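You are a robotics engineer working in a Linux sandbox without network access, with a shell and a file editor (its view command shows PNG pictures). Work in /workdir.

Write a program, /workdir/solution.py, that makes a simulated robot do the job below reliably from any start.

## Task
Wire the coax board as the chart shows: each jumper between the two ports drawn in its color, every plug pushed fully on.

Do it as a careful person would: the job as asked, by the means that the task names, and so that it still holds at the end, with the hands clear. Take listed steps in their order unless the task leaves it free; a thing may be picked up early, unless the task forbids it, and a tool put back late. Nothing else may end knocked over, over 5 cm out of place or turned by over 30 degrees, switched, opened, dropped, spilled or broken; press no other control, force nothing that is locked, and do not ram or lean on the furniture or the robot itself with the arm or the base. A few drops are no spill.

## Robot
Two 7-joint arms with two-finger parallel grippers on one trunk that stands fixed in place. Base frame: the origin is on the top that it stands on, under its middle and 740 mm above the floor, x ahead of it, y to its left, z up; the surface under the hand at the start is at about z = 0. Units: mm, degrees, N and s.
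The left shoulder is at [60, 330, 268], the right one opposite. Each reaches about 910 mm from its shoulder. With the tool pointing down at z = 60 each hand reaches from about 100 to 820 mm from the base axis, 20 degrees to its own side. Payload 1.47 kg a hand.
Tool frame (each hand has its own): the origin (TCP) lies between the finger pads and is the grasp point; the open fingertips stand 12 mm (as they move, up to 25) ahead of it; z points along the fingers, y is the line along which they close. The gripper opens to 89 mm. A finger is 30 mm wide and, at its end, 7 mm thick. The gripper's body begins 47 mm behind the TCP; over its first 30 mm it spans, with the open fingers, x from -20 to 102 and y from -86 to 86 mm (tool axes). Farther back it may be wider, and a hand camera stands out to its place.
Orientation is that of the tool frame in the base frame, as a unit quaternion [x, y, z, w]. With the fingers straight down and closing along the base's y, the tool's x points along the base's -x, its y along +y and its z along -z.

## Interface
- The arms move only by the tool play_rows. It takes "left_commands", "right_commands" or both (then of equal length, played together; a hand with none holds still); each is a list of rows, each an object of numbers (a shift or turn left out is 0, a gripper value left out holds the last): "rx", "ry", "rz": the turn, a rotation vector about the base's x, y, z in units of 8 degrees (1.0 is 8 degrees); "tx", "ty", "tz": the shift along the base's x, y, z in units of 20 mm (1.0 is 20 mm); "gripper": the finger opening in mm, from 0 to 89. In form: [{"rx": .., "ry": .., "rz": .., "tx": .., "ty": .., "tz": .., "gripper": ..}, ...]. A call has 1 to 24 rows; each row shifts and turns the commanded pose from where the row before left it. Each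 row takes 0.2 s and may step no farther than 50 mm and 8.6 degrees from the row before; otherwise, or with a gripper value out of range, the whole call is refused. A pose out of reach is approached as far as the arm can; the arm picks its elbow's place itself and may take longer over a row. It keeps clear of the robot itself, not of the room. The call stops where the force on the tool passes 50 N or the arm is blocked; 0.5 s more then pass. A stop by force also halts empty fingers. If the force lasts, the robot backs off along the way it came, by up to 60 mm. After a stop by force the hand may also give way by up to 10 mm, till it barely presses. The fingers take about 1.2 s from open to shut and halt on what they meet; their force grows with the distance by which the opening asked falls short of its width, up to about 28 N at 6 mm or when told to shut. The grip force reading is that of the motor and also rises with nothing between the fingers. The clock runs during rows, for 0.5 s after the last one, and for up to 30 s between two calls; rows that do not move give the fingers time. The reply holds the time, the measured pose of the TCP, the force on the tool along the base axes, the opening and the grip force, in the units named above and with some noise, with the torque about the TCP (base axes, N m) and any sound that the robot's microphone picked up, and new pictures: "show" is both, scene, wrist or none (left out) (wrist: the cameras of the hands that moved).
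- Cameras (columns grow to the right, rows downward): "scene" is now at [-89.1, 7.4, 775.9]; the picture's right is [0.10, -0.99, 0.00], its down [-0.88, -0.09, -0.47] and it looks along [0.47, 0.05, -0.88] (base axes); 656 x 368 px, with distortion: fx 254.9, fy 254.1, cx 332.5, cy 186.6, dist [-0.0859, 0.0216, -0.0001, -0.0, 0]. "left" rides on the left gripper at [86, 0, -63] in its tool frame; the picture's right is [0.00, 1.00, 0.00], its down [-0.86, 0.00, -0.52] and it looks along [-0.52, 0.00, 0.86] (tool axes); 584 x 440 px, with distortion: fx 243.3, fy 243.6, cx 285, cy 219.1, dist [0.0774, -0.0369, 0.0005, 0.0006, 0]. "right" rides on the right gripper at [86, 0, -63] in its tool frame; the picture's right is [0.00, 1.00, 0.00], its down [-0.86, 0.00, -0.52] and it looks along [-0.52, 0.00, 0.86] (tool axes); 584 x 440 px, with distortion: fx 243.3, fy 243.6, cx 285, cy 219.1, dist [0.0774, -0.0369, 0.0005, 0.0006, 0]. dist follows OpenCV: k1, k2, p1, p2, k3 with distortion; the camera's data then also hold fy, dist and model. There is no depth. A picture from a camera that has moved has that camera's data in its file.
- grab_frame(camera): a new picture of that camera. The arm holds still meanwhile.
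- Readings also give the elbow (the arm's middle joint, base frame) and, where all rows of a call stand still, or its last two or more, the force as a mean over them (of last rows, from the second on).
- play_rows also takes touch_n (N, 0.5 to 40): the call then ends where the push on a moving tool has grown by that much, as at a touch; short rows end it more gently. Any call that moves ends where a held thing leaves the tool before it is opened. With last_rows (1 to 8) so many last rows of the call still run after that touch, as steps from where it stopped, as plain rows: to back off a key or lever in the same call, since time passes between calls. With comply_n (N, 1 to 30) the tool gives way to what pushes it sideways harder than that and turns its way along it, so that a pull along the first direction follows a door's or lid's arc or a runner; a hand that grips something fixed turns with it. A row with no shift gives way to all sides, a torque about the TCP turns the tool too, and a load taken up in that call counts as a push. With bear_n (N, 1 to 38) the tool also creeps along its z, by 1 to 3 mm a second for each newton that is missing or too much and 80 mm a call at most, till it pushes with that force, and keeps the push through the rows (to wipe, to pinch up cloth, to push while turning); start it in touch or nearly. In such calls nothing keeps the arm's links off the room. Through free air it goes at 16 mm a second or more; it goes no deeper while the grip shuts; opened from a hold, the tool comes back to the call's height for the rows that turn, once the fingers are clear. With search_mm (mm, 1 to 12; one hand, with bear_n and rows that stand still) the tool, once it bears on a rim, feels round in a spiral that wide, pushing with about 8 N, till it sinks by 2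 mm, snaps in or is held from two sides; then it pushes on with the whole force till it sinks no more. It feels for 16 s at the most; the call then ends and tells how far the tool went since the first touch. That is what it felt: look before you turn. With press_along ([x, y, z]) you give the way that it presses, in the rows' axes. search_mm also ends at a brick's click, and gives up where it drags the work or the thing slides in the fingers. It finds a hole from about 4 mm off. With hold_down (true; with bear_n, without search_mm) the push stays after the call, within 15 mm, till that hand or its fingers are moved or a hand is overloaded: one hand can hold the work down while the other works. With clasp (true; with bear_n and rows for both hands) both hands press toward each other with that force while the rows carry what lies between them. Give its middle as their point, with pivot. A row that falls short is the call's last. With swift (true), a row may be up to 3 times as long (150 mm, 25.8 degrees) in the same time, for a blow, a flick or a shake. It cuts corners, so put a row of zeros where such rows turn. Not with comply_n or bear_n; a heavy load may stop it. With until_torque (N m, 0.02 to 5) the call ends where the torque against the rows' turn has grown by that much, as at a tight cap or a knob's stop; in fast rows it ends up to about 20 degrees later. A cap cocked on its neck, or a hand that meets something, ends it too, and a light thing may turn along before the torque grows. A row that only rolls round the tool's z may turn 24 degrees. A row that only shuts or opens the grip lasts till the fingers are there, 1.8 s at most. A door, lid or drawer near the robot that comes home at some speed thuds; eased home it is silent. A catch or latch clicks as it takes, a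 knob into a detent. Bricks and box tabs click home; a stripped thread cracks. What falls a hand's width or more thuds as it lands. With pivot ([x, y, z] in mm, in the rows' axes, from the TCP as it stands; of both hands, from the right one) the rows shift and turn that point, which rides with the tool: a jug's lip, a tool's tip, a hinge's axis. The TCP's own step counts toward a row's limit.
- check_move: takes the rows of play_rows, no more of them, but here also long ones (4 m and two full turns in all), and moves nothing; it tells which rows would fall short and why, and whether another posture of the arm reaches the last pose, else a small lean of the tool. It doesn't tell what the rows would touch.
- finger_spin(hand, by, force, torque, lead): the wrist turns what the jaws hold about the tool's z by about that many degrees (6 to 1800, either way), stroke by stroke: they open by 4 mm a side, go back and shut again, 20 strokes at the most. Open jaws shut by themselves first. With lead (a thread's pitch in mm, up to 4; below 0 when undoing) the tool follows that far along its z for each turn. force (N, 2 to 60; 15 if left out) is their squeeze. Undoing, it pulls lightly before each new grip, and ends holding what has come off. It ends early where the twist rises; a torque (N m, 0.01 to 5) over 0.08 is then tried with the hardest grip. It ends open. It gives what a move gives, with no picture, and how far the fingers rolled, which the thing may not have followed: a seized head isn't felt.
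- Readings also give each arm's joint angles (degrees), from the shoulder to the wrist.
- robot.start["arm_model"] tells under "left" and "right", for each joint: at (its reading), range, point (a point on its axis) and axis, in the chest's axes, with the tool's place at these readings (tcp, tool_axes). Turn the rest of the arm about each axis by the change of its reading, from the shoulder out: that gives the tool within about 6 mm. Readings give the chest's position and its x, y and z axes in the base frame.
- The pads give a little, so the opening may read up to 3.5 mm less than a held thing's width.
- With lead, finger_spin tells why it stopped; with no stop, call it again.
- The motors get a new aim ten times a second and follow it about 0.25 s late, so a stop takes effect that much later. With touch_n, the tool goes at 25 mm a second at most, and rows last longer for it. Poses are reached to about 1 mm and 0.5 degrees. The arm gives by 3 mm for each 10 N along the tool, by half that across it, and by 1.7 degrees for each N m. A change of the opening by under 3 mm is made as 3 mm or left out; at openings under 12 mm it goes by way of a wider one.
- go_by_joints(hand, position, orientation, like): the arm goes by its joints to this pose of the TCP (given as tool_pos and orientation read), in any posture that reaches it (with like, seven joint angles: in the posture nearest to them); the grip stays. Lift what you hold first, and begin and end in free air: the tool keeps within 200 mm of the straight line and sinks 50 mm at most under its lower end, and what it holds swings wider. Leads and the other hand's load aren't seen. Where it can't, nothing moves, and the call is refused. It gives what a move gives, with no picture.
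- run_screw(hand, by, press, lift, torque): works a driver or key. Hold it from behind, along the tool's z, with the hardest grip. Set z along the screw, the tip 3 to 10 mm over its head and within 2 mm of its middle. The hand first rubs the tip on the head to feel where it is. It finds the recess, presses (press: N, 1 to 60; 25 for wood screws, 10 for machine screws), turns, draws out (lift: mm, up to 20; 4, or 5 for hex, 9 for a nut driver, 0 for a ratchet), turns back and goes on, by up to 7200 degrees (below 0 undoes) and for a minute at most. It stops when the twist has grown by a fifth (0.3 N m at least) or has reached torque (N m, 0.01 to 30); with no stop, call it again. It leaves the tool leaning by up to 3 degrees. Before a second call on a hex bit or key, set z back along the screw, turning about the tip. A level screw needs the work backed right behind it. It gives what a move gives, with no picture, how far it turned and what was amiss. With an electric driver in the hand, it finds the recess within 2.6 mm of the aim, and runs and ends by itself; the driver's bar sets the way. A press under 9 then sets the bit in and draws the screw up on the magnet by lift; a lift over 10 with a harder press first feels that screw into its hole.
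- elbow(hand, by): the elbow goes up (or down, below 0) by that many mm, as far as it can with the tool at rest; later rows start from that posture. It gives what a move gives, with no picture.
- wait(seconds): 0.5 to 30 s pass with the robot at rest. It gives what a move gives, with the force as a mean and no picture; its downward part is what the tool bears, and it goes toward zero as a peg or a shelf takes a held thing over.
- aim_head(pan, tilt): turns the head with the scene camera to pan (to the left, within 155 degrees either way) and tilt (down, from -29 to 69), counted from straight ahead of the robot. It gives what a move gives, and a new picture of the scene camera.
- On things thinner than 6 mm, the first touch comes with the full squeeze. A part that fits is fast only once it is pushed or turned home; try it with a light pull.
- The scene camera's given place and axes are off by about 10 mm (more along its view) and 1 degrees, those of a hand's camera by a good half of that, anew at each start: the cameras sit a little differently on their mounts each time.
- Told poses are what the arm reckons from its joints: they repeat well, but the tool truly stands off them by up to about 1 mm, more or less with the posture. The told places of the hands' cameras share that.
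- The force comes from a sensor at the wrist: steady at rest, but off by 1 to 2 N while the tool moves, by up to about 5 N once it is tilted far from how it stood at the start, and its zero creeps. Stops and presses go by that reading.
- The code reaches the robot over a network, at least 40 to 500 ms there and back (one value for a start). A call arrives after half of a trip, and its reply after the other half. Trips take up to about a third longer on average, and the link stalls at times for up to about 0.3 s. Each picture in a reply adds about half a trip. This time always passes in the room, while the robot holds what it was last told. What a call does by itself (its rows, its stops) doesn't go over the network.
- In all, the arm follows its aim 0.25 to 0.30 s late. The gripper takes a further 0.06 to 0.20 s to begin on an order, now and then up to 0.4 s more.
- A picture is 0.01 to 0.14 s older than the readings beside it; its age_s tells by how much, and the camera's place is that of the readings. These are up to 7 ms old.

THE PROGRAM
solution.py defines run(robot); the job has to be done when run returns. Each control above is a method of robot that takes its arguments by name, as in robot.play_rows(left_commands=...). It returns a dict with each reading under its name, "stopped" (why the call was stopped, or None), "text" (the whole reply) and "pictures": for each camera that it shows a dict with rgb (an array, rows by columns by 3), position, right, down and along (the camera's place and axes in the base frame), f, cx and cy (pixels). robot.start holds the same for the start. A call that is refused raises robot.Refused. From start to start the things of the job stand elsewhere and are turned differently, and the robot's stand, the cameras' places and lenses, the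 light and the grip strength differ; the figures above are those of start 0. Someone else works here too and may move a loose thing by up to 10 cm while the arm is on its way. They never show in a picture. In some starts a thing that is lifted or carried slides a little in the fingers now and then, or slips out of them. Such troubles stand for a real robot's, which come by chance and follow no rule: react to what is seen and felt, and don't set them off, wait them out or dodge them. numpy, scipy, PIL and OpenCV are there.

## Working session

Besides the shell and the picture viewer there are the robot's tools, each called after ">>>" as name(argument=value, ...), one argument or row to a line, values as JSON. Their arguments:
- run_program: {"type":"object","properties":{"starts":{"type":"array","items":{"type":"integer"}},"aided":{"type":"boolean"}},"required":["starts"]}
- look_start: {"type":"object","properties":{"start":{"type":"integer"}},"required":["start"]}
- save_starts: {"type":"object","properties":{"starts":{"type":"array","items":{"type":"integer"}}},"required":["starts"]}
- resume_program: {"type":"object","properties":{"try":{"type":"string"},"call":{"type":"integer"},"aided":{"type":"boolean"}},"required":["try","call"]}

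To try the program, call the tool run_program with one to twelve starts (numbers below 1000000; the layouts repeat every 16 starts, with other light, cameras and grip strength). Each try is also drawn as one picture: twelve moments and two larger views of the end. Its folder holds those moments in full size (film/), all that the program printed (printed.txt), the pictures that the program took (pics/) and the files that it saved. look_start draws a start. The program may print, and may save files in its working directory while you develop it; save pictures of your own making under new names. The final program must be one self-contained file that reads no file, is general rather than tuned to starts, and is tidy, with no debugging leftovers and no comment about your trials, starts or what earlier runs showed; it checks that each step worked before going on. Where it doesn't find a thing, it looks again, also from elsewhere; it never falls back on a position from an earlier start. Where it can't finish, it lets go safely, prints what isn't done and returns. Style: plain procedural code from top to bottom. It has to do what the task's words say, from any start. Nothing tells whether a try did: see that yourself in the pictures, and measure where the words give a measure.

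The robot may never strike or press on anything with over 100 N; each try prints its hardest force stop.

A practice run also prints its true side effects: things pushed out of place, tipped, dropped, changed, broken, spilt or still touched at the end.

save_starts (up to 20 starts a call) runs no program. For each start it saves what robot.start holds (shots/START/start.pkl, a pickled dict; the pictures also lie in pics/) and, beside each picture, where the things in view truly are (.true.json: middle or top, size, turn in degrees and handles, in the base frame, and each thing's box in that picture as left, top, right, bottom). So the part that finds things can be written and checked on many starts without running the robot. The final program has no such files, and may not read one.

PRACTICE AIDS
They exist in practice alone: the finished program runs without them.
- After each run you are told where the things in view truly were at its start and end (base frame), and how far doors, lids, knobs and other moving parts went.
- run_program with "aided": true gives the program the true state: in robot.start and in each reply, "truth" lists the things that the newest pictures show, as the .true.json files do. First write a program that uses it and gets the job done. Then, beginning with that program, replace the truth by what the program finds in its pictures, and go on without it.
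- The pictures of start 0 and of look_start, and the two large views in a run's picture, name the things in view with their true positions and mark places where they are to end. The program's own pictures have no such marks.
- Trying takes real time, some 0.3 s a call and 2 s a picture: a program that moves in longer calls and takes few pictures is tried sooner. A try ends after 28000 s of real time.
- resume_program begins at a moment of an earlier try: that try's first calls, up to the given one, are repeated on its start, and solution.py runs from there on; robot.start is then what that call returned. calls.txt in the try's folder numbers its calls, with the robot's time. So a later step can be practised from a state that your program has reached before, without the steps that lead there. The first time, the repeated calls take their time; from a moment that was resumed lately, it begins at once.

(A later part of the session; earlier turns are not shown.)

```bash
cd /workdir; wc -l src/*.py; cat src/a_head.py src/b_motion.py
```

```text
  100 src/a_head.py
  413 src/b_motion.py
  204 src/c_see.py
  177 src/d_plug.py
  107 src/f_survey.py
  149 src/g_pick.py
  206 src/h_hand.py
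  255 src/i_push.py
   80 src/z_run.py
 1691 total
"""Wires the coax board as its chart shows.

One hand lifts a jumper by a plug, so that the other plug hangs mouth down. The second hand takes
that plug, the first lets go and takes its own end again in the same way. Both hands then carry
the plugs to their ports and push them on till they snap.

A pose is (x, y, z, yaw, tilt, side) in mm and degrees: yaw is the bearing of the hand camera from
the fingers, tilt leans the wrist toward that bearing, side leans it across.
"""
from contextlib import suppress
from itertools import combinations, permutations, product
from types import SimpleNamespace

import cv2
import numpy as np
from scipy.optimize import least_squares
from scipy.spatial.transform import Rotation

HANDS = ('left', 'right')
OTHER = {'left': 'right', 'right': 'left'}
UP = np.array([0., 0., 1.])
CAMERA = np.array([86., 0., -63.])

# The board in its own frame (x toward the chart, y to the left): the tops of the ports, and the
# devices as x range, y range and brightness.
PORT_NAMES = ('splitter 3', 'splitter 2', 'splitter 1', 'splitter IN', 'amplifier OUT', 'amplifier TEST',
              'amplifier IN', 'PORCH', 'OFFICE', 'BED', 'KITCHEN', 'DEN', 'LINE')
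PORTS = np.array([(-64, y, 50) for y in (-155, -111, -67, -23, 64.3, 109.3, 154.4)]
                 + [(64.4, y, 50) for y in (-152.7, -105.7, -58.4, -11.4, 35.6, 142)])
DEVICES = ((-101, -33, -178, 0, .6), (-103, -29, 37, 178, 0), (26, 96, -180, 59, 1), (27, 96, 100, 179, .5))
DEVICE_TOP = 37

# The chart leans back and draws the board nearly to scale. Its darker fields, as ranges across and up the sheet.
CHART_LEAN = 30
CHART_PORTS = np.c_[.5 - .965 * PORTS[:, 1], 159.5 + .82 * PORTS[:, 0]]
CHART_FIELDS = ((-176, -35, 75, 135), (1, 176, 76, 134), (-58, 175, 182, 239), (-174, -97, 182, 239),
                (-190, 190, 277, 297), (-165, 165, 12, 42))

# Colours as (log red/green, log blue/green) in white light.
TINTS = {'orange': (.6, -.56), 'red': (.9, 0), 'blue': (-.39, .54), 'green': (-.53, -.38), 'white': (0, 0)}

# A plug's radius along its axis, from the mouth: metal sleeve, coloured boot, cone, cable.
SLEEVE = 11.5
PROFILE = ((0, 30, 38, 38.1), (7.4, 7.4, 3.5, 2.25))
SEATED_Z = 40

# Two hands that hold the plugs of one jumper keep within this distance.
TETHER = 260

# The loop of a wired jumper may lean out this far from the line between its plugs.
LOOP_REACH = 135

# For pushing on, a plug is held with the hand tilted so far, and with its mouth at this point of the tool frame.
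HOLD_TILT = 38
HOLD_MOUTH = np.array([15.7, 0, 31.5])
HOLD_AXIS = -np.array([np.sin(np.radians(HOLD_TILT)), 0, np.cos(np.radians(HOLD_TILT))])

bot = SimpleNamespace()


class Trouble(Exception):
    """A step did not work."""


def unit(v):
    v = np.asarray(v, float)
    return v / np.linalg.norm(v, axis=-1, keepdims=True)


def length(v):
    return np.linalg.norm(v, axis=-1)


def bearing(v):
    return np.degrees(np.arctan2(v[1], v[0]))


def toward(degrees):
    angle = np.radians(degrees)
    return np.stack([np.cos(angle), np.sin(angle), 0 * angle], -1)


def about_z(degrees):
    return Rotation.from_euler('z', degrees, degrees=True).as_matrix()


def wrap(degrees):
    return (degrees + 180) % 360 - 180


def on_board(points, board=None):
    """Takes points from the board's frame to the base frame."""
    x, y, yaw = bot.board if board is None else board
    return np.asarray(points, float) @ about_z(yaw).T + [x, y, 0]


def in_board(points):
    return (np.asarray(points, float) - [*bot.board[:2], 0]) @ about_z(bot.board[2])


# ---------------------------------------------------------------- the arms and what they may hit

def build_arm(start, hand):
    """The joints of an arm, and balls that cover its links."""
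    model = start['arm_model'][hand]
    chest, origin = np.array(start['chest axes']).T, np.array(start['chest position'])
    w = unit(np.array(model['axis']) @ chest.T)
    p = np.array(model['point']) @ chest.T + origin
    cross = np.array([np.cross(np.eye(3), axis) for axis in w])
    upper, fore = unit(p[2] - p[1]), w[4] * np.sign(w[4] @ (p[3] - p[4]))
    aside = w * np.sign(w[0, 2])
    links = [
        [(*p[0, :2], z, r) for z, r in ((0, 66), (55, 57), (105, 57), (155, 57), (210, 58), (265, 60))],
        [(*(p[1] + upper * d + aside[1] * s), r) for d, s, r in ((0, 78, 63), (70, 78, 63), (135, 55, 63), (190, 0, 58))],
        [(*(p[2] - upper * 25), 56), (*p[3], 58)],
        [(*(p[3] - aside[3] * 70), 56), (*(p[4] + fore * 280 - aside[3] * 45), 60), (*(p[4] + fore * 215), 55)],
        [(*(p[4] + fore * d + aside[5] * s), r) for d, s, r in ((150, 0, 54), (80, -25, 58), (0, -55, 52))],
        [(*(p[4] + aside[5] * 10), 52)]]
    limits = np.radians(model['range'])
    limits[5, 0] = 0  # the wrist is never to be bent the other way
    return SimpleNamespace(
        at=np.radians(model['at']), limits=limits, points=p, axes=w, cross=cross,
        cross2=cross @ cross, links=[np.array(balls) for balls in links], tcp=chest @ model['tcp'] + origin,
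        frame=Rotation.from_matrix(chest @ np.array(model['tool_axes']).T).as_matrix())


def hand_balls(width):
    """Balls over the hand in its tool frame; the first eight are its fingers."""
    tip, y = 25.5 - 13.5 * (width / 89) ** 2, width / 2
    half = [(-11, y + 4, tip - 5, 5), (11, y + 4, tip - 5, 5), (-8, y + 7, tip - 21, 9), (8, y + 7, tip - 21, 9),
            (0, y + 13, -22, 17), (0, y + 22, -45, 18), (5, 16, -68, 31), (3, 16, -100, 35), (92, 10, -81, 21)]
    middle = [(0, 0, -135, 43), (0, 0, -175, 43), (0, 0, -212, 45), (0, 0, -250, 49), (-40, 0, -100, 28),
              (62, 0, -106, 14)]
    return np.array([(x, s * y, z, r) for x, y, z, r in half for s in (-1, 1)] + middle, float)


def forward(arm, q):
    """For many postures at once: the tool's place and axes, the joints' points and axes, the links' frames."""
    frame, shift = np.broadcast_to(np.eye(3), (len(q), 3, 3)), np.zeros((len(q), 3))
    points, axes, links = [], [], []
    for j, angle in enumerate((q - arm.at).T[..., None, None]):
        points.append(frame @ arm.points[j] + shift)
        axes.append(frame @ arm.axes[j])
        frame = frame @ (np.eye(3) + np.sin(angle) * arm.cross[j] + (1 - np.cos(angle)) * arm.cross2[j])
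        shift = points[j] - frame @ arm.points[j]
        links.append((frame, shift))
    return frame @ arm.tcp + shift, frame @ arm.frame, np.stack(points, 1), np.stack(axes, 1), links


def body_balls(hand, q, width):
    """Centres and radii of the balls of a hand and then of its arm, for many postures."""
    arm, own = bot.arms[hand], hand_balls(width)
    tcp, frame, _, _, links = forward(arm, q)
    parts = [(own, (frame, tcp)), *zip(arm.links, links)]
    centres = [balls[:, :3] @ axes.transpose(0, 2, 1) + shift[:, None] for balls, (axes, shift) in parts]
    return np.concatenate(centres, 1), np.concatenate([balls[:, 3] for balls, _ in parts])


def axes_of(poses):
    poses = np.asarray(poses, float)
    turns = Rotation.from_euler('ZYX', poses[..., 3:].reshape(-1, 3), degrees=True).as_matrix()
    return turns.reshape(*poses.shape[:-1], 3, 3) * [1, -1, -1]


def pose_from(place, axes):
    return np.r_[place, Rotation.from_matrix(axes * [1, -1, -1]).as_euler('ZYX', degrees=True)]


def pose_of(hand):
    return pose_from(bot.now[hand + '_tool_pos'], Rotation.from_quat(bot.now[hand + '_orientation']).as_matrix())


def joints_of(hand):
    return np.radians(bot.now[hand + '_joint angles'])


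def pose_with(point, place, angles):
    """The pose with these angles that puts a point of the tool frame at a place."""
    return np.r_[place - axes_of([0, 0, 0, *angles]) @ point, angles]


def shifted(pose, by):
    return np.r_[pose[:3] + by, pose[3:]]


def backed(pose, by):
    return shifted(pose, -by * axes_of(pose)[:, 2])


def follow(hand, paths):
    """The postures that the arm takes along each path, and how far it misses the path."""
    arm = bot.arms[hand]
    q, postures, miss = np.tile(joints_of(hand), (len(paths), 1)), [], np.zeros(len(paths))
    for poses, wanted in zip(paths.swapaxes(0, 1), axes_of(paths).swapaxes(0, 1)):
        for _ in range(3):
            tcp, frame, points, axes, _ = forward(arm, q)
            turn = np.cross(frame, wanted, axis=1).sum(2) / 2
            error = np.c_[(poses[:, :3] - tcp) / 300, turn]
            jacobian = np.concatenate([np.cross(axes, tcp[:, None] - points) / 300, axes], 2)
            normal = jacobian.transpose(0, 2, 1) @ jacobian + 2e-3 * np.eye(6)
            q = q + np.clip((jacobian @ np.linalg.solve(normal, error[..., None]))[..., 0], -.4, .4)
        miss = np.maximum(miss, 300 * length(error))
        postures.append(q)
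    return np.stack(postures, 1), miss


def room():
    """What stands on the table: boxes as (middle, axes, half sizes), and balls."""
    head = np.array(bot.head)
    balls = [(0, 0, 25, 55), (0, 0, 80, 52), (52, 0, 92, 33), (-45, 0, 92, 38), (*head, 90)]
    balls += [(*(head * [k, k, 1] * [1, 1, k] + [15, 0, 0]), 42) for k in np.arange(.17, .95, .07)]
    boxes = []
    if bot.board is not None:
        axes = about_z(bot.board[2])
        boxes += [(on_board([0, 0, 0]), axes, (125, 200, 14)), (on_board([600, 0, 0]), axes, (200, 2000, 2000))]
        boxes += [(on_board([(x0 + x1) / 2, (y0 + y1) / 2, 0]), axes, ((x1 - x0) / 2, (y1 - y0) / 2, DEVICE_TOP))
                  for x0, x1, y0, y1, _ in DEVICES]
        balls += [(*top[:2], 43, 7) for top in on_board(PORTS)]
        balls += [(*top[:2], z, 9) for top in on_board(PORTS[list(bot.plugged)]) for z in (55, 68, 82)]
    if bot.chart is not None:
        foot, axes = chart_frame(bot.chart)
        boxes.append((foot + axes @ [0, 150, -70], axes, (215, 162, 75)))
    elif bot.board is not None:
        boxes.append((on_board([400, 0, 0]), about_z(bot.board[2]), (240, 500, 275)))
    else:
        boxes.append((np.array([750, 150, 0]), np.eye(3), (600, 700, 275)))
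    return boxes, np.array(balls + bot.loose, float)


def ball_gaps(centres, radii, others, other_radii):
    """For each ball, the gap to the nearest of the others."""
    a, b = centres.astype(np.float32), others.astype(np.float32)
    square = (a * a).sum(-1)[..., None] + (b * b).sum(-1)[..., None, :] - 2 * a @ b.swapaxes(-1, -2)
    return (np.sqrt(square.clip(0)) - other_radii.astype(np.float32)).min(-1) - radii


def room_gaps(centres, radii):
    boxes, balls = room()
    gaps = ball_gaps(centres, radii, balls[:, :3], balls[:, 3])
    for middle, axes, half in boxes:
        beyond = np.abs((centres - middle) @ axes) - half
        gaps = np.minimum(gaps, length(beyond.clip(0)) + beyond.max(-1).clip(None, 0) - radii)
    return gaps


def body_gaps(hand, q, width, alone=False):
    """The free room round each ball of a hand and its arm, for many postures; alone leaves the other arm out."""
    centres, radii = body_balls(hand, q, width)
    count, other = len(hand_balls(width)), OTHER[hand]
    gaps = room_gaps(centres, radii)
    gaps[:, 8:] = np.minimum(gaps[:, 8:], centres[:, 8:, 2] - radii[8:])
    if not alone:
        others = body_balls(other, joints_of(other)[None], bot.now[other + '_width'])
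        gaps = np.minimum(gaps, ball_gaps(centres, radii, *others) - 6)
    trunk, far = slice(count, count + 10), np.r_[:count, -3:0]
    gaps[:, far] = np.minimum(gaps[:, far], ball_gaps(centres[:, far], radii[far], centres[:, trunk], radii[trunk]))
    gaps[:, count:count + 6] = 99
    return gaps


def crowding(gaps, at_start):
    """The cost of the gaps along each way; it is endless where something would be hit."""
    cost = np.exp(-gaps.min(1).clip(0) / 12).sum(1) + .3 * np.exp(-gaps.clip(0) / 25).sum(2).mean(1)
    return np.where((gaps < np.minimum(at_start - 4, 0)).any((1, 2)), np.inf, cost)


def into_loops(poses, width, radius):
    """The balls of a hand in these poses, and how deep each is within that radius of the wired jumpers."""
    wired = [on_board(PORTS[ports]) for ports in bot.wiring.values() if set(ports) <= set(bot.plugged)]
    arches, balls = np.array([a + k * (b - a) + 35 * UP for a, b in wired for k in (.15, .5, .85)]), hand_balls(width)[:18]
    centres = poses[..., None, :3] + balls[:, :3] @ axes_of(poses).swapaxes(-1, -2)
    if not wired:
        return centres, np.zeros(centres.shape[:-1])
    return centres, (-ball_gaps(centres, balls[:, 3], arches, np.array(radius))).clip(0, 50)


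def snagging(paths, width):
    """The cost of going through the arches of the wired jumpers, most of all sideways or with the camera, which hooks."""
    centres, depth = into_loops(paths, width, 85)
    sweeping = (depth[:, 1:] * length(np.diff(centres[..., :2], axis=1))).max(2).sum(1)
    return sweeping / 400 + .03 * depth.max((1, 2)) + .15 * depth[..., -2:].max((1, 2))


def spread(corners, counts):
    """Poses along the straight stretches between corners, so many on each."""
    stretches = [corners[..., k, None, :] + np.linspace(0, 1, n + 1)[1:, None] * np.diff(corners, axis=-2)[..., k, None, :]
                 for k, n in enumerate(counts)]
    return np.concatenate(stretches, -2)


def steps_in(corners, mm, degrees):
    """How many steps of at most that size each stretch needs."""
    change = np.diff(corners, axis=-2)
    return np.maximum(length(change[..., :3]) / mm, length(change[..., 3:]) / degrees)


def candidates(hand, options, free, scale, either_way):
    """A hand's options with their free poses varied by so much, and if allowed with the wrist wound either way."""
    index = bot.random.integers(len(options), size=200) if scale else np.arange(len(options))
    costs, poses = (np.array(part, float)[index] for part in zip(*options))
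    poses[:, list(free)] += scale * bot.random.uniform((-70, -70, -10, -35, -15, -8), (70, 70, 40, 35, 15, 8),
                                                       (len(index), len(free), 6))
    now = pose_of(hand)
    poses = np.concatenate([np.tile(now, (len(poses), 1, 1)), poses], 1)
    poses[..., 3] = np.unwrap(poses[..., 3], period=360)
    first = (np.abs(poses[..., 3] - now[3]) > 15).argmax(1) * either_way
    turn = poses[np.arange(len(poses)), first, 3] - now[3]
    other_way = poses.copy()
    other_way[..., 3] -= 360 * np.sign(turn)[:, None] * (np.arange(poses.shape[1]) >= first[:, None])
    poses, source = np.concatenate([poses, other_way[first > 0]]), np.r_[:len(poses), np.flatnonzero(first > 0)]
    costs = costs[source] + 4 * min(bot.attempt, 3) * bot.random.random(len(source))
    return cheapest(SimpleNamespace(index=index[source], corners=poses, cost=np.where(ends_in_range(hand, poses), costs, np.inf)))


def cheapest(ways, count=None):
    """The ways that can be gone, the cheapest first."""
    order = np.argsort(ways.cost)[:np.isfinite(ways.cost).sum()][:count]
    if not len(order):
        raise Trouble('there is no clear way for the arm')
    return SimpleNamespace(**{name: values[order] for name, values in vars(ways).items()})


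def ends_in_range(hand, corners):
    """Leaves out ways that would plainly wind the last joint past its stop."""
    arm = bot.arms[hand]
    offset = spread(corners, [4] * (corners.shape[1] - 1))[..., :2] - arm.points[0, :2]
    swing = np.degrees(np.unwrap(np.arctan2(offset[..., 1], offset[..., 0])))[:, 3::4]
    swing -= bearing(corners[0, 0, :2] - arm.points[0, :2])
    sense = np.sign(arm.axes[6] @ arm.frame[:, 2])
    last = bot.now[hand + '_joint angles'][6] + sense * (swing - (corners[:, 1:, 3] - corners[:, :1, 3]))
    return (np.abs(last) < 235).all(1)


def weigh(hand, ways, counts, width, hanging, alone):
    """Keeps the ways that one arm can follow without hitting anything, the easiest and roomiest first."""
    limits, begin = bot.arms[hand].limits, joints_of(hand)
    ways.paths = spread(ways.corners, counts)
    ways.q, miss = follow(hand, ways.paths)
    spare = np.degrees(np.minimum(ways.q - limits[:, 0], limits[:, 1] - ways.q))
    needed = np.minimum(12, np.degrees(np.minimum(begin - limits[:, 0], limits[:, 1] - begin)) - 3)
    ways.cost += np.where((miss > 4) | (spare < needed).any((1, 2)), np.inf, 0)
    ways.cost += 3 * np.exp(-spare.min(1).clip(0) / 15).sum(1) + .06 * np.abs(np.diff(ways.q, axis=1)).sum((1, 2))
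    ways.cost += .15 * (ways.q[:, -1, [2, 4]] ** 2).sum(1) + 4 * (np.abs(ways.q[..., 2]).max(1) / 1.5) ** 4
    ways = cheapest(ways, 150)
    gaps = body_gaps(hand, ways.q.reshape(-1, 7), width, alone).reshape(*ways.q.shape[:2], -1)
    ways.cost += crowding(gaps, body_gaps(hand, begin[None], width, alone)) + snagging(ways.paths, width)
    if hanging:
        ends = np.r_[0, counts.cumsum()]
        cable = ways.paths[:, ends[hanging[0]]:ends[hanging[1]], None, :3] - np.outer([90, 160, 230, 300], UP)
        other, radii = body_balls(OTHER[hand], joints_of(OTHER[hand])[None], 89)
        free = np.minimum(room_gaps(cable, 0), ball_gaps(cable, 0, other[0], radii))
        ways.cost += 6 * np.exp(-free.min((1, 2)).clip(0) / 40)
    return cheapest(ways, 60)


def pair_up(left, right, width):
    """The cost and the numbers of the best two ways on which hands that are joined by a jumper
    neither meet, nor stretch it, nor lead it round a camera."""
    def gaps(q_left, q_right):
        return ball_gaps(*body_balls('left', q_left.reshape(-1, 7), width), *body_balls('right', q_right.reshape(-1, 7), width)) - 6

    across = right.paths[:, :, :3] - left.paths[:, None, :, :3]
    apart = length(across)
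    facing = np.maximum((across[..., :2] * toward(left.paths[:, None, :, 3])[..., :2]).sum(-1),
                        -(across[..., :2] * toward(right.paths[..., 3])[..., :2]).sum(-1))
    tether = np.maximum(TETHER, 10 + np.maximum(apart[..., -1], length(pose_of('left')[:3] - pose_of('right')[:3])))
    cost = left.cost[:, None] + right.cost
    if all(held is None or held.ready for held in bot.held.values()):
        cost += .15 * (facing.max(2) - 30).clip(0)
    cost[(apart.max(2) > tether) | (apart.min(2) < 40)] = np.inf
    pairs = cheapest(SimpleNamespace(cost=cost.ravel(), index=np.argwhere(cost == cost)), 1200).index
    for i, j in (pairs[k:k + 60].T for k in range(0, len(pairs), 60)):
        between = gaps(left.q[i], right.q[j]).reshape(len(i), apart.shape[2], -1)
        total = cost[i, j] + 2 * crowding(between, gaps(joints_of('left'), joints_of('right')))
        if np.isfinite(total.min()):
            return total.min(), {'left': i[total.argmin()], 'right': j[total.argmin()]}
    raise Trouble('the hands are in each other\'s way')


def open_ways(options, width, hanging=None, free=(), scale=0, either_way=False):
    """For each hand, the ways that its own arm can go, all in step."""
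    ways = {hand: candidates(hand, options[hand], free, scale, either_way) for hand in options}
    counts = np.ceil(np.max([steps_in(w.corners, 45, 15).max(0) for w in ways.values()], 0) + .01).astype(int)
    return {hand: weigh(hand, ways[hand], counts, width or bot.now[hand + '_width'], hanging, len(ways) > 1) for hand in ways}


def plan(options, width=None, hanging=None, free=(), either_way=False):
    """Picks for one hand, or for both, the best of its options, each a cost and a list of poses.

    Where none works, the poses with the free numbers are varied. hanging is the stretch of poses in which
    a cable dangles. Returns, by hand, the option's number, and its poses from the present one on.
    """
    for scale in (0, .5, 1, 1, 1.5, 2, 2) if free else (0,):
        try:
            ways = open_ways(options, width, hanging, free, scale, either_way)
            best = pair_up(ways['left'], ways['right'], width or 15)[1] if len(ways) > 1 else dict.fromkeys(ways, 0)
            return {hand: ways[hand].index[k] for hand, k in best.items()}, {hand: ways[hand].corners[k] for hand, k in best.items()}
        except Trouble as trouble:
            reason = str(trouble)
    raise Trouble(reason)


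def take_in(reply, hands=HANDS):
    """Keeps the readings of a reply. Where a plug is heard to come loose, it notes where the hands went."""
    before, bot.now = bot.now, reply
    if heard('pop'):
        bot.pops.append(np.concatenate([np.linspace(before[hand + '_tool_pos'], reply[hand + '_tool_pos'], 5) for hand in hands]))
    return reply


def play(rows, **settings):
    return take_in(bot.robot.play_rows(**{hand + '_commands': r for hand, r in rows.items()}, **settings), rows)


def heard(sound):
    return sound in str(bot.now.get('heard'))


def rows_through(hand, poses, start=None):
    poses = np.vstack([pose_of(hand) if start is None else start, poses])
    axes = axes_of(poses)
    turns = Rotation.from_matrix(axes[1:] @ axes[:-1].transpose(0, 2, 1)).as_rotvec(degrees=True)
    values = np.c_[np.diff(poses[:, :3], axis=0) / 20, turns / 8]
    return [dict(zip(('tx', 'ty', 'tz', 'rx', 'ry', 'rz'), row)) for row in values.tolist()]


def travel(corners, speed=45, width=None, **settings):
    """Leads the hands along their poses, in eased stages, and checks that they get there."""
    effort = np.r_[0, np.max([steps_in(c, speed, 7.5) for c in corners.values()], 0).cumsum()]
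    effort += np.arange(len(effort)) * 1e-6
    stages = np.linspace(0, effort[-1], int(effort[-1] / 15) + 2)
    for begin, end in zip(stages, stages[1:]):
        count = int((end - begin) * np.pi / 2) + 1 + (end - begin < 14)
        marks = begin + (end - begin) * (1 - np.cos(np.linspace(0, np.pi, count + 1)[1:])) / 2
        rows, goals = {}, {}
        for hand, c in corners.items():
            poses = np.column_stack([np.interp(np.r_[begin, marks], effort, column) for column in c.T])
            behind = pose_of(hand) - poses[0]
            behind[3:] = wrap(behind[3:])
            poses += np.linspace(1, 0, len(poses))[:, None] * behind
            rows[hand], goals[hand] = rows_through(hand, poses[1:]), poses[-1]
            if width and begin == 0:
                rows[hand][0]['gripper'] = width
        if play(rows, **settings)['stopped']:
            raise Trouble('the arm was stopped: ' + str(bot.now['stopped']))
        for hand, goal in goals.items():
            off = pose_of(hand) - goal
            if length(off[:3]) > 12 or length(wrap(off[3:])) > 5:
                raise Trouble('the ' + hand + ' hand fell short')


def move(hand, *poses, speed=25, width=None, **settings):
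    """A short straight move whose way is known to be clear."""
    corners = np.vstack([pose_of(hand), *poses])
    corners[:, 3] = np.unwrap(corners[:, 3], period=360)
    travel({hand: corners}, speed, width, **settings)


def round_base(hand, places, height, radius):
    """Three places at one height that lead from over one place round the arm's base to over another."""
    base = bot.arms[hand].points[0] * [1, 1, 0]
    first, last = (place[:3] * [1, 1, 0] - base for place in places)
    return [base + unit(way) * np.clip(length(way), radius, 800 - .75 * height) + height * UP
            for way in (first, (first + last) / 2, last)]


def ways_to(hand, pose):
    """Four corners each of a direct way to a pose and of two that rise and swing out first."""
    now = pose_of(hand)
    ways = [[now, now, now, pose]]
    for height, radius in ((max(now[2], pose[2]) + 40, 0), (max(now[2], pose[2], 400), 330)):
        first, middle, last = round_base(hand, (now, pose), height, radius)
        ways.append([np.r_[first, now[3], now[4] * (radius == 0), 0], np.r_[middle, now[3], 0, 0],
                     np.r_[last, pose[3], pose[4] * (radius == 0), 0], pose])
    return ways


def raise_elbow(hand):
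    """Takes out the sideways swing that the elbow gathers on its ways, if the hand is in free air."""
    arm, now, q = bot.arms[hand], pose_of(hand), joints_of(hand)
    if abs(q[2]) < .3 or now[2] < 200:
        return

    def errors(joints):
        tcp, frame = forward(arm, joints[None])[:2]
        return np.r_[(tcp[0] - now[:3]) / 300, (frame[0] - axes_of(now)).ravel(), joints[2] / 10]

    guess = np.r_[wrap(np.degrees(q[0] + q[2])) * np.pi / 180, q[1] * np.cos(q[2]), 0, q[3], 0, q[5:]]
    low, high = arm.limits[:, 0] + .15, arm.limits[:, 1] - .15
    upright = least_squares(errors, guess.clip(low + .01, high - .01), bounds=(low, high), max_nfev=30).x
    gaps = body_gaps(hand, np.linspace(q, upright, 12), bot.now[hand + '_width'])
    if (gaps >= np.minimum(gaps[0] - 4, 6)).all():
        try:
            take_in(bot.robot.go_by_joints(hand=hand, position=list(bot.now[hand + '_tool_pos']), like=np.degrees(upright).tolist(),
                                           orientation=list(bot.now[hand + '_orientation'])))
            note('elbow', hand, np.degrees(q).round(), np.degrees(upright - joints_of(hand)).round())
        except bot.robot.Refused:
            take_in(bot.robot.elbow(hand=hand, by=200))


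def reach(hand, options, width=None):
    """Takes a hand to the first pose of the best option, whose number it returns; the other poses are only checked."""
    raise_elbow(hand)
    ways = [(cost, way + poses[1:]) for cost, poses in options for way in ways_to(hand, poses[0])]
    index, corners = plan({hand: ways}, width, free=(0, 1, 2), either_way=True)
    travel({hand: corners[hand][:5]}, width=width)
    return index[hand] // 3


def grip(hand, width):
    return play({hand: [{'gripper': width}]})[hand + '_width']
```

```bash
cd /workdir; cat src/f_survey.py src/i_push.py src/z_run.py
```

```text
# ---------------------------------------------------------------- getting to know the room

def park(hand):
    """Takes a hand out of the way, high up on its own side."""
    base = bot.arms[hand].points[0] * [1, 1, 0]
    headings = (60, 75, 45) if hand == 'left' else (-20, -45, 20)
    places = [base + about_z(heading) @ [330, 0, 420] for heading in headings]
    if length(pose_of(hand)[:3] - places).min() > 15:
        reach(hand, [(cost, [np.r_[place, bearing(place - base) + turn, 0, 0]])
                     for place, cost in zip(places, (0, 0, 15)) for turn in (-100, -50, 0, 50, 100)])
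    raise_elbow(hand)


def withdraw(hand):
    """Opens a hand and, if it is low, draws it back and up gently. Where a cable holds it, it sinks and slips out level."""
    bot.held[hand] = None
    if bot.now[hand + '_width'] < 25:
        grip(hand, 28)
    now = pose_of(hand)
    if now[2] > 230:
        return
    ways = [(cost, now, backed(now, back)) for cost, back in ((0, 70), (8, 40), (16, 15))]
    for turn in (0, 180, 90, -90, 0):
        options = [(cost + lower / 8, [low, out, np.r_[out[:2], max(250 - lower, out[2] + 10), out[3:]]])
                   for cost, low, out in ways for lower in (0, 60)]
        corners = plan({hand: options}, free=(2,))[1]
        try:
            return travel(corners, 20, touch_n=8)
        except Trouble:
            now = pose_of(hand)
            note('HOOKED', hand, now, bot.now[hand + '_contact_force'])
            low = np.r_[now[:2], min(now[2], 140), now[3:]]
            ways = [(cost, low, shifted(low, step * toward(now[3] + turn))) for cost, step in ((0, 80), (15, 45), (30, 0))]
    raise Trouble('the ' + hand + ' hand is caught')


def make_room(hand):
    """Takes a hand that finds no way a short, careful step to where its joints have more play and its arm more room."""
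    ways, limits = open_ways({hand: [(0, [pose_of(hand)])]}, None, free=(0,), scale=1)[hand], bot.arms[hand].limits
    ends = ways.q[:, -1]
    spare = np.degrees(np.minimum(ends - limits[:, 0], limits[:, 1] - ends)).min(1)
    gaps = body_gaps(hand, ends, bot.now[hand + '_width']).min(1)
    travel({hand: ways.corners[np.argmax(spare.clip(0, 40) + gaps.clip(0, 60) / 2)]}, 15, touch_n=8)


def find_board():
    """Places the board to within a few mm, from a picture that a hand takes from over it."""
    score, rough = max((match_board(view_of(p)) for p in bot.now['pictures'].values()), key=lambda match: match[0])
    for hand in HANDS:
        move(hand, np.r_[pose_of(hand)[:2], 420, pose_of(hand)[3:]], speed=45)
    park('left')
    for target in ([rough[:2]] if score > .6 else []) + [(350, 150), (300, 300), (350, 0)]:
        for distance in (400, 480):
            try:
                score, board = match_board(look_at('right', np.r_[target, 30], (distance,), range(0, 360, 20), (-20, -5)))
            except Trouble:
                continue
            note('board', score, rough, board); tag('board')
            if score > .85:
                bot.board = board
                return
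    raise Trouble('the board is not to be seen')


def find_chart():
    """Places the chart. Returns the two ports of each colour, and the picture that shows them."""
    from_head = match_chart(view_of(bot.robot.start['pictures']['scene']))[1]
    aim = np.r_[on_board([180, 0, 0])[:2], bot.board[2]]
    for distance, turn, tilt in ((350, 0, 25), (350, 0, 25), (300, 0, 30), (330, 25, 15), (330, -25, 15), (430, 0, 10)):
        foot, axes = chart_frame(aim)
        yaws = bearing(axes[:, 2]) + turn + np.array([0, -12, 12])
        try:
            view = look_at('right', foot + 170 * axes[:, 1], (distance, distance - 40), yaws, (tilt, tilt - 15))
        except Trouble:
            aim = from_head
            continue
        score, chart = match_chart(view)
        wiring = read_chart(view, chart)
        note('chart', score, chart, wiring)
        if wiring:
            bot.chart = chart
            return wiring, view.picture
        aim = chart if score > .3 else from_head
    raise Trouble('the chart cannot be read')


def calibrate(hand):
    """Finds how a hand's camera sits on its mount, and where this hand has the ports."""
    pictures, yaws = [], []
    for aside, distance, tilt in ((100, 180, -5), (0, 175, 15), (-100, 175, 5), (-80, 160, -20),
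                                  (90, 150, -20), (-100, 150, -10), (0, 200, 0)):
        free = [yaw for yaw in range(0, 360, 15) if all(abs(wrap(yaw - used)) > 75 for used in yaws[-2:])]
        try:
            view = look_at(hand, on_board([0, aside, 50]), (distance, distance + 30), free, (tilt, tilt + 15))
        except Trouble:
            continue
        pictures.append(view.picture)
        yaws.append(pose_of(hand)[3])
        if len(pictures) >= 3:
            values, agreeing = fit_camera(pictures, np.r_[bot.board, np.zeros(6)])
            if (agreeing >= 4).sum() >= 3:
                bot.board, bot.boards[hand], bot.fix[hand] = values[:3], values[:3], values[3:]
                bot.white[hand] = white_of([view_of(picture, values[3:]) for picture in pictures])
                return
    raise Trouble('the ports are not to be seen')


# ---------------------------------------------------------------- pushing the plugs on

def port_pose(hand, port, yaw, mouth_z, lean=0):
    """The pose in which a hand has its plug upright over a port, with the mouth at that height."""
    held = bot.held[hand]
    mouth, axis = (held.mouth, held.axis) if held else (HOLD_MOUTH, HOLD_AXIS)
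    tilt = np.degrees(np.arctan2(-axis[0], -axis[2]))
    return pose_with(mouth, on_board([*PORTS[port, :2], mouth_z], bot.boards[hand]), (yaw, tilt - lean, 0))


def descents(hand, ports):
    """The ways down to these ports: each a port, the hand's turn from its own side, and three poses."""
    for port, turn in product(ports, range(-135, 136, 15)):
        yaw = own_side(hand) + turn
        over = port_pose(hand, port, yaw, 68)
        yield port, turn, [np.r_[over[:2] + 20 * toward(yaw)[:2], 275, over[3:]], over, port_pose(hand, port, yaw, SEATED_Z)]


def best_order():
    """The order of the jumpers that leaves the hands most room beside those that are wired before."""
    costs = {}
    for colour, ports in bot.wiring.items():
        options = {hand: [(.02 * abs(turn), ways_to(hand, poses[0])[2] + poses[1:]) for _, turn, poses in descents(hand, ports)]
                   for hand in HANDS}
        ways = open_ways(options, 26, either_way=True)
        others = [name for name in bot.wiring if name != colour]
        for before in (names for count in range(len(bot.wiring)) for names in combinations(others, count)):
            bot.plugged = {port: True for name in before for port in bot.wiring[name]}
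            ends = [SimpleNamespace(q=w.q[:, -1:], paths=w.paths[:, -1:], cost=w.cost + snagging(w.paths[:, -3:], 26)
                                    + crowding(body_gaps(hand, w.q[:, -1], 26, True)[:, None], 99)) for hand, w in ways.items()]
            with suppress(Trouble):
                costs[colour, frozenset(before)] = pair_up(*ends, 26)[0]
        bot.plugged = {}
    return min(permutations(bot.wiring),
               key=lambda order: sum(costs.get((colour, frozenset(order[:k])), 200) for k, colour in enumerate(order)))


def carry_to_ports(ports):
    """Both hands bring their plugs just over the two ports. Returns each hand's port."""
    choices = {hand: list(descents(hand, ports)) for hand in HANDS}
    options = {hand: [(.02 * abs(turn), [np.r_[(pose_of(hand) + poses[0])[:3] / 2, own_side(hand) + turn / 2, 25, 0], *poses])
                      for _, turn, poses in choices[hand]] for hand in HANDS}
    index, corners = plan(options, 26, free=(0, 1))
    note('ports', corners['left'][-1], corners['right'][-1])
    travel({hand: poses[:3] for hand, poses in corners.items()}, 32)
    travel({hand: poses[2:4] for hand, poses in corners.items()}, 20)
    return {hand: choices[hand][index[hand]][0] for hand in HANDS}


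def mouth_of(hand, pose):
    return pose[:3] + axes_of(pose) @ bot.held[hand].mouth


def push_home(hand, upright, unloaded):
    """Pushes a plug that has found its port till it snaps and then sits firmly. Tells whether it snapped.

    Under the load the arm gives sideways and leans, which would jam the plug: each step takes that out.
    """
    aim, mouth, snapped = pose_of(hand), bot.held[hand].mouth, heard('snap')
    for _ in range(25):
        force, now = bot.now[hand + '_contact_force'] - unloaded, pose_of(hand)
        if force[2] > (24 if snapped else 36) or mouth_of(hand, now)[2] < SEATED_Z - 5:
            break
        lean = wrap(aim[3:] - upright + .7 * wrap(upright - now[3:])).clip(-12, 12)
        last, aim = aim, pose_with(mouth, mouth_of(hand, aim) + np.r_[.25 * force[:2], -3], upright + lean)
        play({hand: rows_through(hand, [aim], last) + [{}] * 2})
        trace.append(f"{mouth_of(hand, pose_of(hand))[2]:.1f}:{length((bot.now[hand + '_contact_force'] - unloaded)[:2]):.0f}/{(bot.now[hand + '_contact_force'] - unloaded)[2]:.0f}" + '*' * heard('snap'))
        snapped |= heard('snap')
        if bot.now['stopped']:
            return snapped
    now = pose_of(hand)
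    now[3] = aim[3] + wrap(now[3] - aim[3])
    play({hand: rows_through(hand, np.linspace(aim, now, 5)[1:], aim)})
    return snapped


def push_on(hand, port):
    """Feels the held plug onto its port and pushes it home. One that will not go on is to be taken afresh."""
    yaw, held = pose_of(hand)[3], bot.held[hand]
    for search, lean in ((5, 1), (9, 3)):
        if not holds(hand):
            raise Trouble('the plug slipped from the hand')
        above = port_pose(hand, port, yaw, 54, lean)
        move(hand, np.r_[pose_of(hand)[:2], above[2], pose_of(hand)[3:]], above, speed=8)
        held.port, unloaded = port, np.array(bot.now[hand + '_contact_force'])
        play({hand: [{}] * 3}, bear_n=10, search_mm=search, press_along=[0, 0, -1])
        note('push', hand, search, mouth_of(hand, pose_of(hand)), pose_of(hand)[3:], bot.now[hand + '_width'], bot.now.get('heard'), bot.now[hand + '_contact_force'])
        if heard('snap') or SEATED_Z < mouth_of(hand, pose_of(hand))[2] < 48.5:
            if push_home(hand, above[3:] + [0, lean - 1, 0], unloaded):
                note('home', hand, PORT_NAMES[port], ' '.join(trace), mouth_of(hand, pose_of(hand)), bot.now[hand + '_contact_force']); trace.clear()
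                bot.plugged[port] = True
                return
            note('JAM', hand, PORT_NAMES[port], ' '.join(trace)); trace.clear()
            break
    held.ready = False
    bot.spoilt[hand].append(held.yaw)
    raise Trouble('the plug does not go on ' + PORT_NAMES[port])


def grip_standing(port):
    """Shuts a free hand on the plug that stands on a port. Returns the hand, or None where none gets there."""
    choices = list(product(range(-135, 136, 15), (HOLD_TILT, 25, 12)))
    empty = [hand for hand in HANDS if not bot.held[hand]]
    for hand in sorted(empty, key=lambda hand: length(on_board(PORTS[port]) - bot.arms[hand].points[0])):
        plug, options = SimpleNamespace(mouth=on_board([*PORTS[port, :2], SEATED_Z + 1], bot.boards[hand]), axis=UP), []
        for turn, tilt in choices:
            grasp = pose_with(HOLD_MOUTH + 18 * HOLD_AXIS, plug.mouth + 18 * UP, (own_side(hand) + turn, tilt, 0))
            options.append((.05 * abs(turn) + .3 * (HOLD_TILT - tilt),
                            [shifted(backed(grasp, 40), 130 * UP), backed(grasp, 40), grasp, shifted(grasp, 120 * UP)]))
        with suppress(Trouble):
            choice = reach(hand, options, 28)
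            move(hand, *options[choice][1][1:3], speed=12)
            grip(hand, 0)
            note('standing', hand, PORT_NAMES[port], choices[choice], bot.now[hand + '_width'])
            if holds(hand, 18):
                note_held(hand, plug, bot.plugged[port] and choices[choice][1] == HOLD_TILT)
                bot.held[hand].port = port
            return hand
        free_hands()
    return None


def take_standing(port):
    """Takes a plug that stands on a port back into a free hand. Where none gets there, the other hand is freed."""
    if grip_standing(port):
        del bot.plugged[port]
        return free_hands()
    bot.plugged[port] = False
    for hand in HANDS:
        if bot.held[hand]:
            pull_off(hand)
            withdraw(hand)
    raise Trouble('the plug on ' + PORT_NAMES[port] + ' could not be taken')


def press_again(port):
    """Pushes the plug on a port home once more. Tells whether it had been loose."""
    hand, loose = grip_standing(port), False
    if hand and bot.held[hand]:
        loose = push_home(hand, pose_of(hand)[3:], np.array(bot.now[hand + '_contact_force']))
        note('again', PORT_NAMES[port], loose, ' '.join(trace)); trace.clear()
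        bot.held[hand] = None
    free_hands()
    return loose


def pull_off(hand):
    """Draws a held plug up off its port, if it is on one."""
    held = bot.held[hand]
    if held.port is not None:
        pops = list(bot.pops)
        move(hand, shifted(pose_of(hand), 30 * UP), speed=4)
        bot.pops = pops
        if not holds(hand):
            raise Trouble('the plug does not come off ' + PORT_NAMES[held.port])
        bot.plugged.pop(held.port, None)
        held.port = None


def is_wired(colour):
    return all(bot.plugged.get(port) for port in bot.wiring[colour])


def free_hands():
    """Takes the hands that have nothing in them out of the way. One that is hemmed in goes after the other."""
    empty, hemmed = [hand for hand in HANDS if bot.held[hand] is None or not holds(hand)], []
    for step, hand in product((withdraw, park), empty):
        try:
            if hand not in hemmed:
                step(hand)
        except Trouble:
            hemmed.append(hand)
    for hand in hemmed:
        make_room(hand)
        withdraw(hand)
        park(hand)


def regroup(colour, spot):
    """After a mishap: takes a half-wired jumper off the board again, and brings the hands that hold it in order."""
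    free_hands()
    for port in bot.wiring[colour]:
        if port in bot.plugged and not any(held and held.port == port for held in bot.held.values()):
            take_standing(port)
    for hand in HANDS:
        if bot.held[hand]:
            pull_off(hand)
    if all(bot.held.values()):
        try:
            level_hands(spot)
        except Trouble:
            withdraw(min(HANDS, key=lambda hand: pose_of(hand)[2]))
            free_hands()


def wire(colour, spot):
    """Takes a jumper to its ports, going on from what the hands hold."""
    if not any(bot.held.values()):
        pick_up(colour)
    for hand in HANDS:
        if bot.held[hand] is None:
            carry_to_spot(OTHER[hand], spot)
            take_hanging(hand, colour)
    for hand in HANDS:
        if not bot.held[hand].ready:
            let_hang(hand, spot)
            take_hanging(hand, colour)
    level_hands(spot)
    if length(np.subtract(bot.now['left_contact_force'], bot.now['right_contact_force'])) > 10:
        bot.held['left'].ready = bot.held['right'].ready = False
        raise Trouble('the cable is caught and has tugged at the plugs')
    for hand, port in carry_to_ports(bot.wiring[colour]).items():
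        push_on(hand, port)
    bot.held = dict.fromkeys(HANDS)
    free_hands()


def port_vote(view, like, port):
    """1 where a picture shows a plug of the right colour on a port, -1 where it shows the port bare, else 0."""
    top = on_board(PORTS[port], bot.boards['left'])
    if port_pixel(view, top, 2) is not None:
        return -1
    boot = np.concatenate([grid(top + [-3, -3, rise], (3, 0, 0), (0, 3, 0), 3, 3) for rise in (8, 16)])
    return int(np.nan_to_num(sample(view, like, boot)).mean() > .55)


def check_plugs():
    """Looks at the board from as many sides as it takes, and forgets the plugs that are not on their ports.

    A plug that was heard to come loose may still stand on its port: the nearest ones are pushed home again till it is found.
    """
    free_hands()
    votes = dict.fromkeys(bot.plugged, 0)
    for middle, aside in product((90, -90, 0, 180, 45, -45), (90, -100)):
        if all(abs(vote) >= 2 for port, vote in votes.items() if PORTS[port, 1] * aside > 0):
            continue
        with suppress(Trouble):
            view = look_at('left', on_board([0, aside, 50]), (240, 270), range(middle - 40, middle + 41, 20), (-20, -5))
            tag('check')
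            for colour, ports in bot.wiring.items():
                like = likeness(view, colour)
                for port in set(ports) & set(votes):
                    votes[port] += port_vote(view, like, port)
    note('votes', votes)
    wired, was_loose = [colour for colour in bot.wiring if is_wired(colour)], {}
    bot.plugged = {port: home for port, home in bot.plugged.items() if votes[port] >= 0}
    for places in list(bot.pops):
        for colour in sorted(wired, key=lambda name: length(places - on_board(PORTS[bot.wiring[name]]).mean(0)).min())[:3]:
            if colour not in was_loose:
                was_loose[colour] = not is_wired(colour) or any([press_again(port) for port in bot.wiring[colour]])
            if was_loose[colour]:
                break
        del bot.pops[0]


# ---------------------------------------------------------------- the job

def survey():
    """Finds the board, reads the chart, measures the ports with each hand's camera, and settles the order."""
    find_board()
    bot.wiring, picture = find_chart()
    for hand in ('right', 'left'):
        calibrate(hand)
        note('cal', bot.board, bot.fix[hand][:3], np.degrees(bot.fix[hand][3:]))
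        park(hand)
    bot.chart = match_chart(view_of(picture, bot.fix['right']))[1]
    bot.wiring = {colour: bot.wiring[colour] for colour in best_order()}
    note('order', list(bot.wiring))


def attempt(name, step, tries):
    """Runs a step till it gets through, so many times at most. Tells whether it did."""
    for bot.attempt in range(tries):
        try:
            step()
            return True
        except (Trouble, bot.robot.Refused) as trouble:
            note('TROUBLE', name, trouble, [f.name for f in _tb.extract_tb(trouble.__traceback__)][1:])
            print(name + ':', trouble)
    return False


def wire_jumper(colour):
    """Wires one jumper. Where that fails a few times, it is laid down, to be taken afresh."""
    def go_on():
        if is_wired(colour):
            return free_hands()
        spot = free_spot()
        regroup(colour, spot)
        wire(colour, spot)

    def give_up():
        if not is_wired(colour):
            spot = free_spot()
            regroup(colour, spot)
            lay_down(colour, spot)
        free_hands()

    for _ in range(2):
        bot.spoilt = {hand: [] for hand in HANDS}
        if attempt(colour + ' jumper', go_on, 4):
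            return
        if not attempt('laying the ' + colour + ' jumper down', give_up, 3):
            bot.held = dict.fromkeys(HANDS)


def wire_board():
    """Wires the jumpers in their order, and checks the plugs at the end and whenever one is heard to come loose."""
    failures = dict.fromkeys(bot.wiring, 0)
    for _ in range(14):
        due = [colour for colour in bot.wiring if not is_wired(colour) and failures[colour] < 2]
        if due:
            colour = min(due, key=failures.get)
            wire_jumper(colour)
            failures[colour] += not is_wired(colour)
        if bot.pops or len(due) == 1:
            attempt('checking the plugs', check_plugs, 2)
        elif not due:
            return


def run(robot):
    bot.robot, bot.now, bot.head = robot, robot.start, robot.start['pictures']['scene']['position']
    bot.arms = {hand: build_arm(robot.start, hand) for hand in HANDS}
    bot.fix, bot.white = {hand: np.zeros(6) for hand in HANDS}, {hand: np.zeros(2) for hand in HANDS}
    bot.board, bot.boards, bot.chart, bot.wiring = None, {}, None, {}
    bot.held, bot.plugged, bot.pops = dict.fromkeys(HANDS), {}, []
    bot.loose, bot.side, bot.missed, bot.laid, bot.random = [], {}, [], {}, np.random.default_rng(0)
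    if not attempt('looking round', survey, 3):
        print('Not done: no jumper is wired.')
        return
    wire_board()
    attempt('clearing the hands', free_hands, 3)
    missing = [colour + ' jumper' for colour in bot.wiring if not is_wired(colour)] + ['a plug may be loose'] * bool(bot.pops)
    print('Not done: ' + ', '.join(missing) if missing else 'All jumpers are wired as the chart shows.')
```

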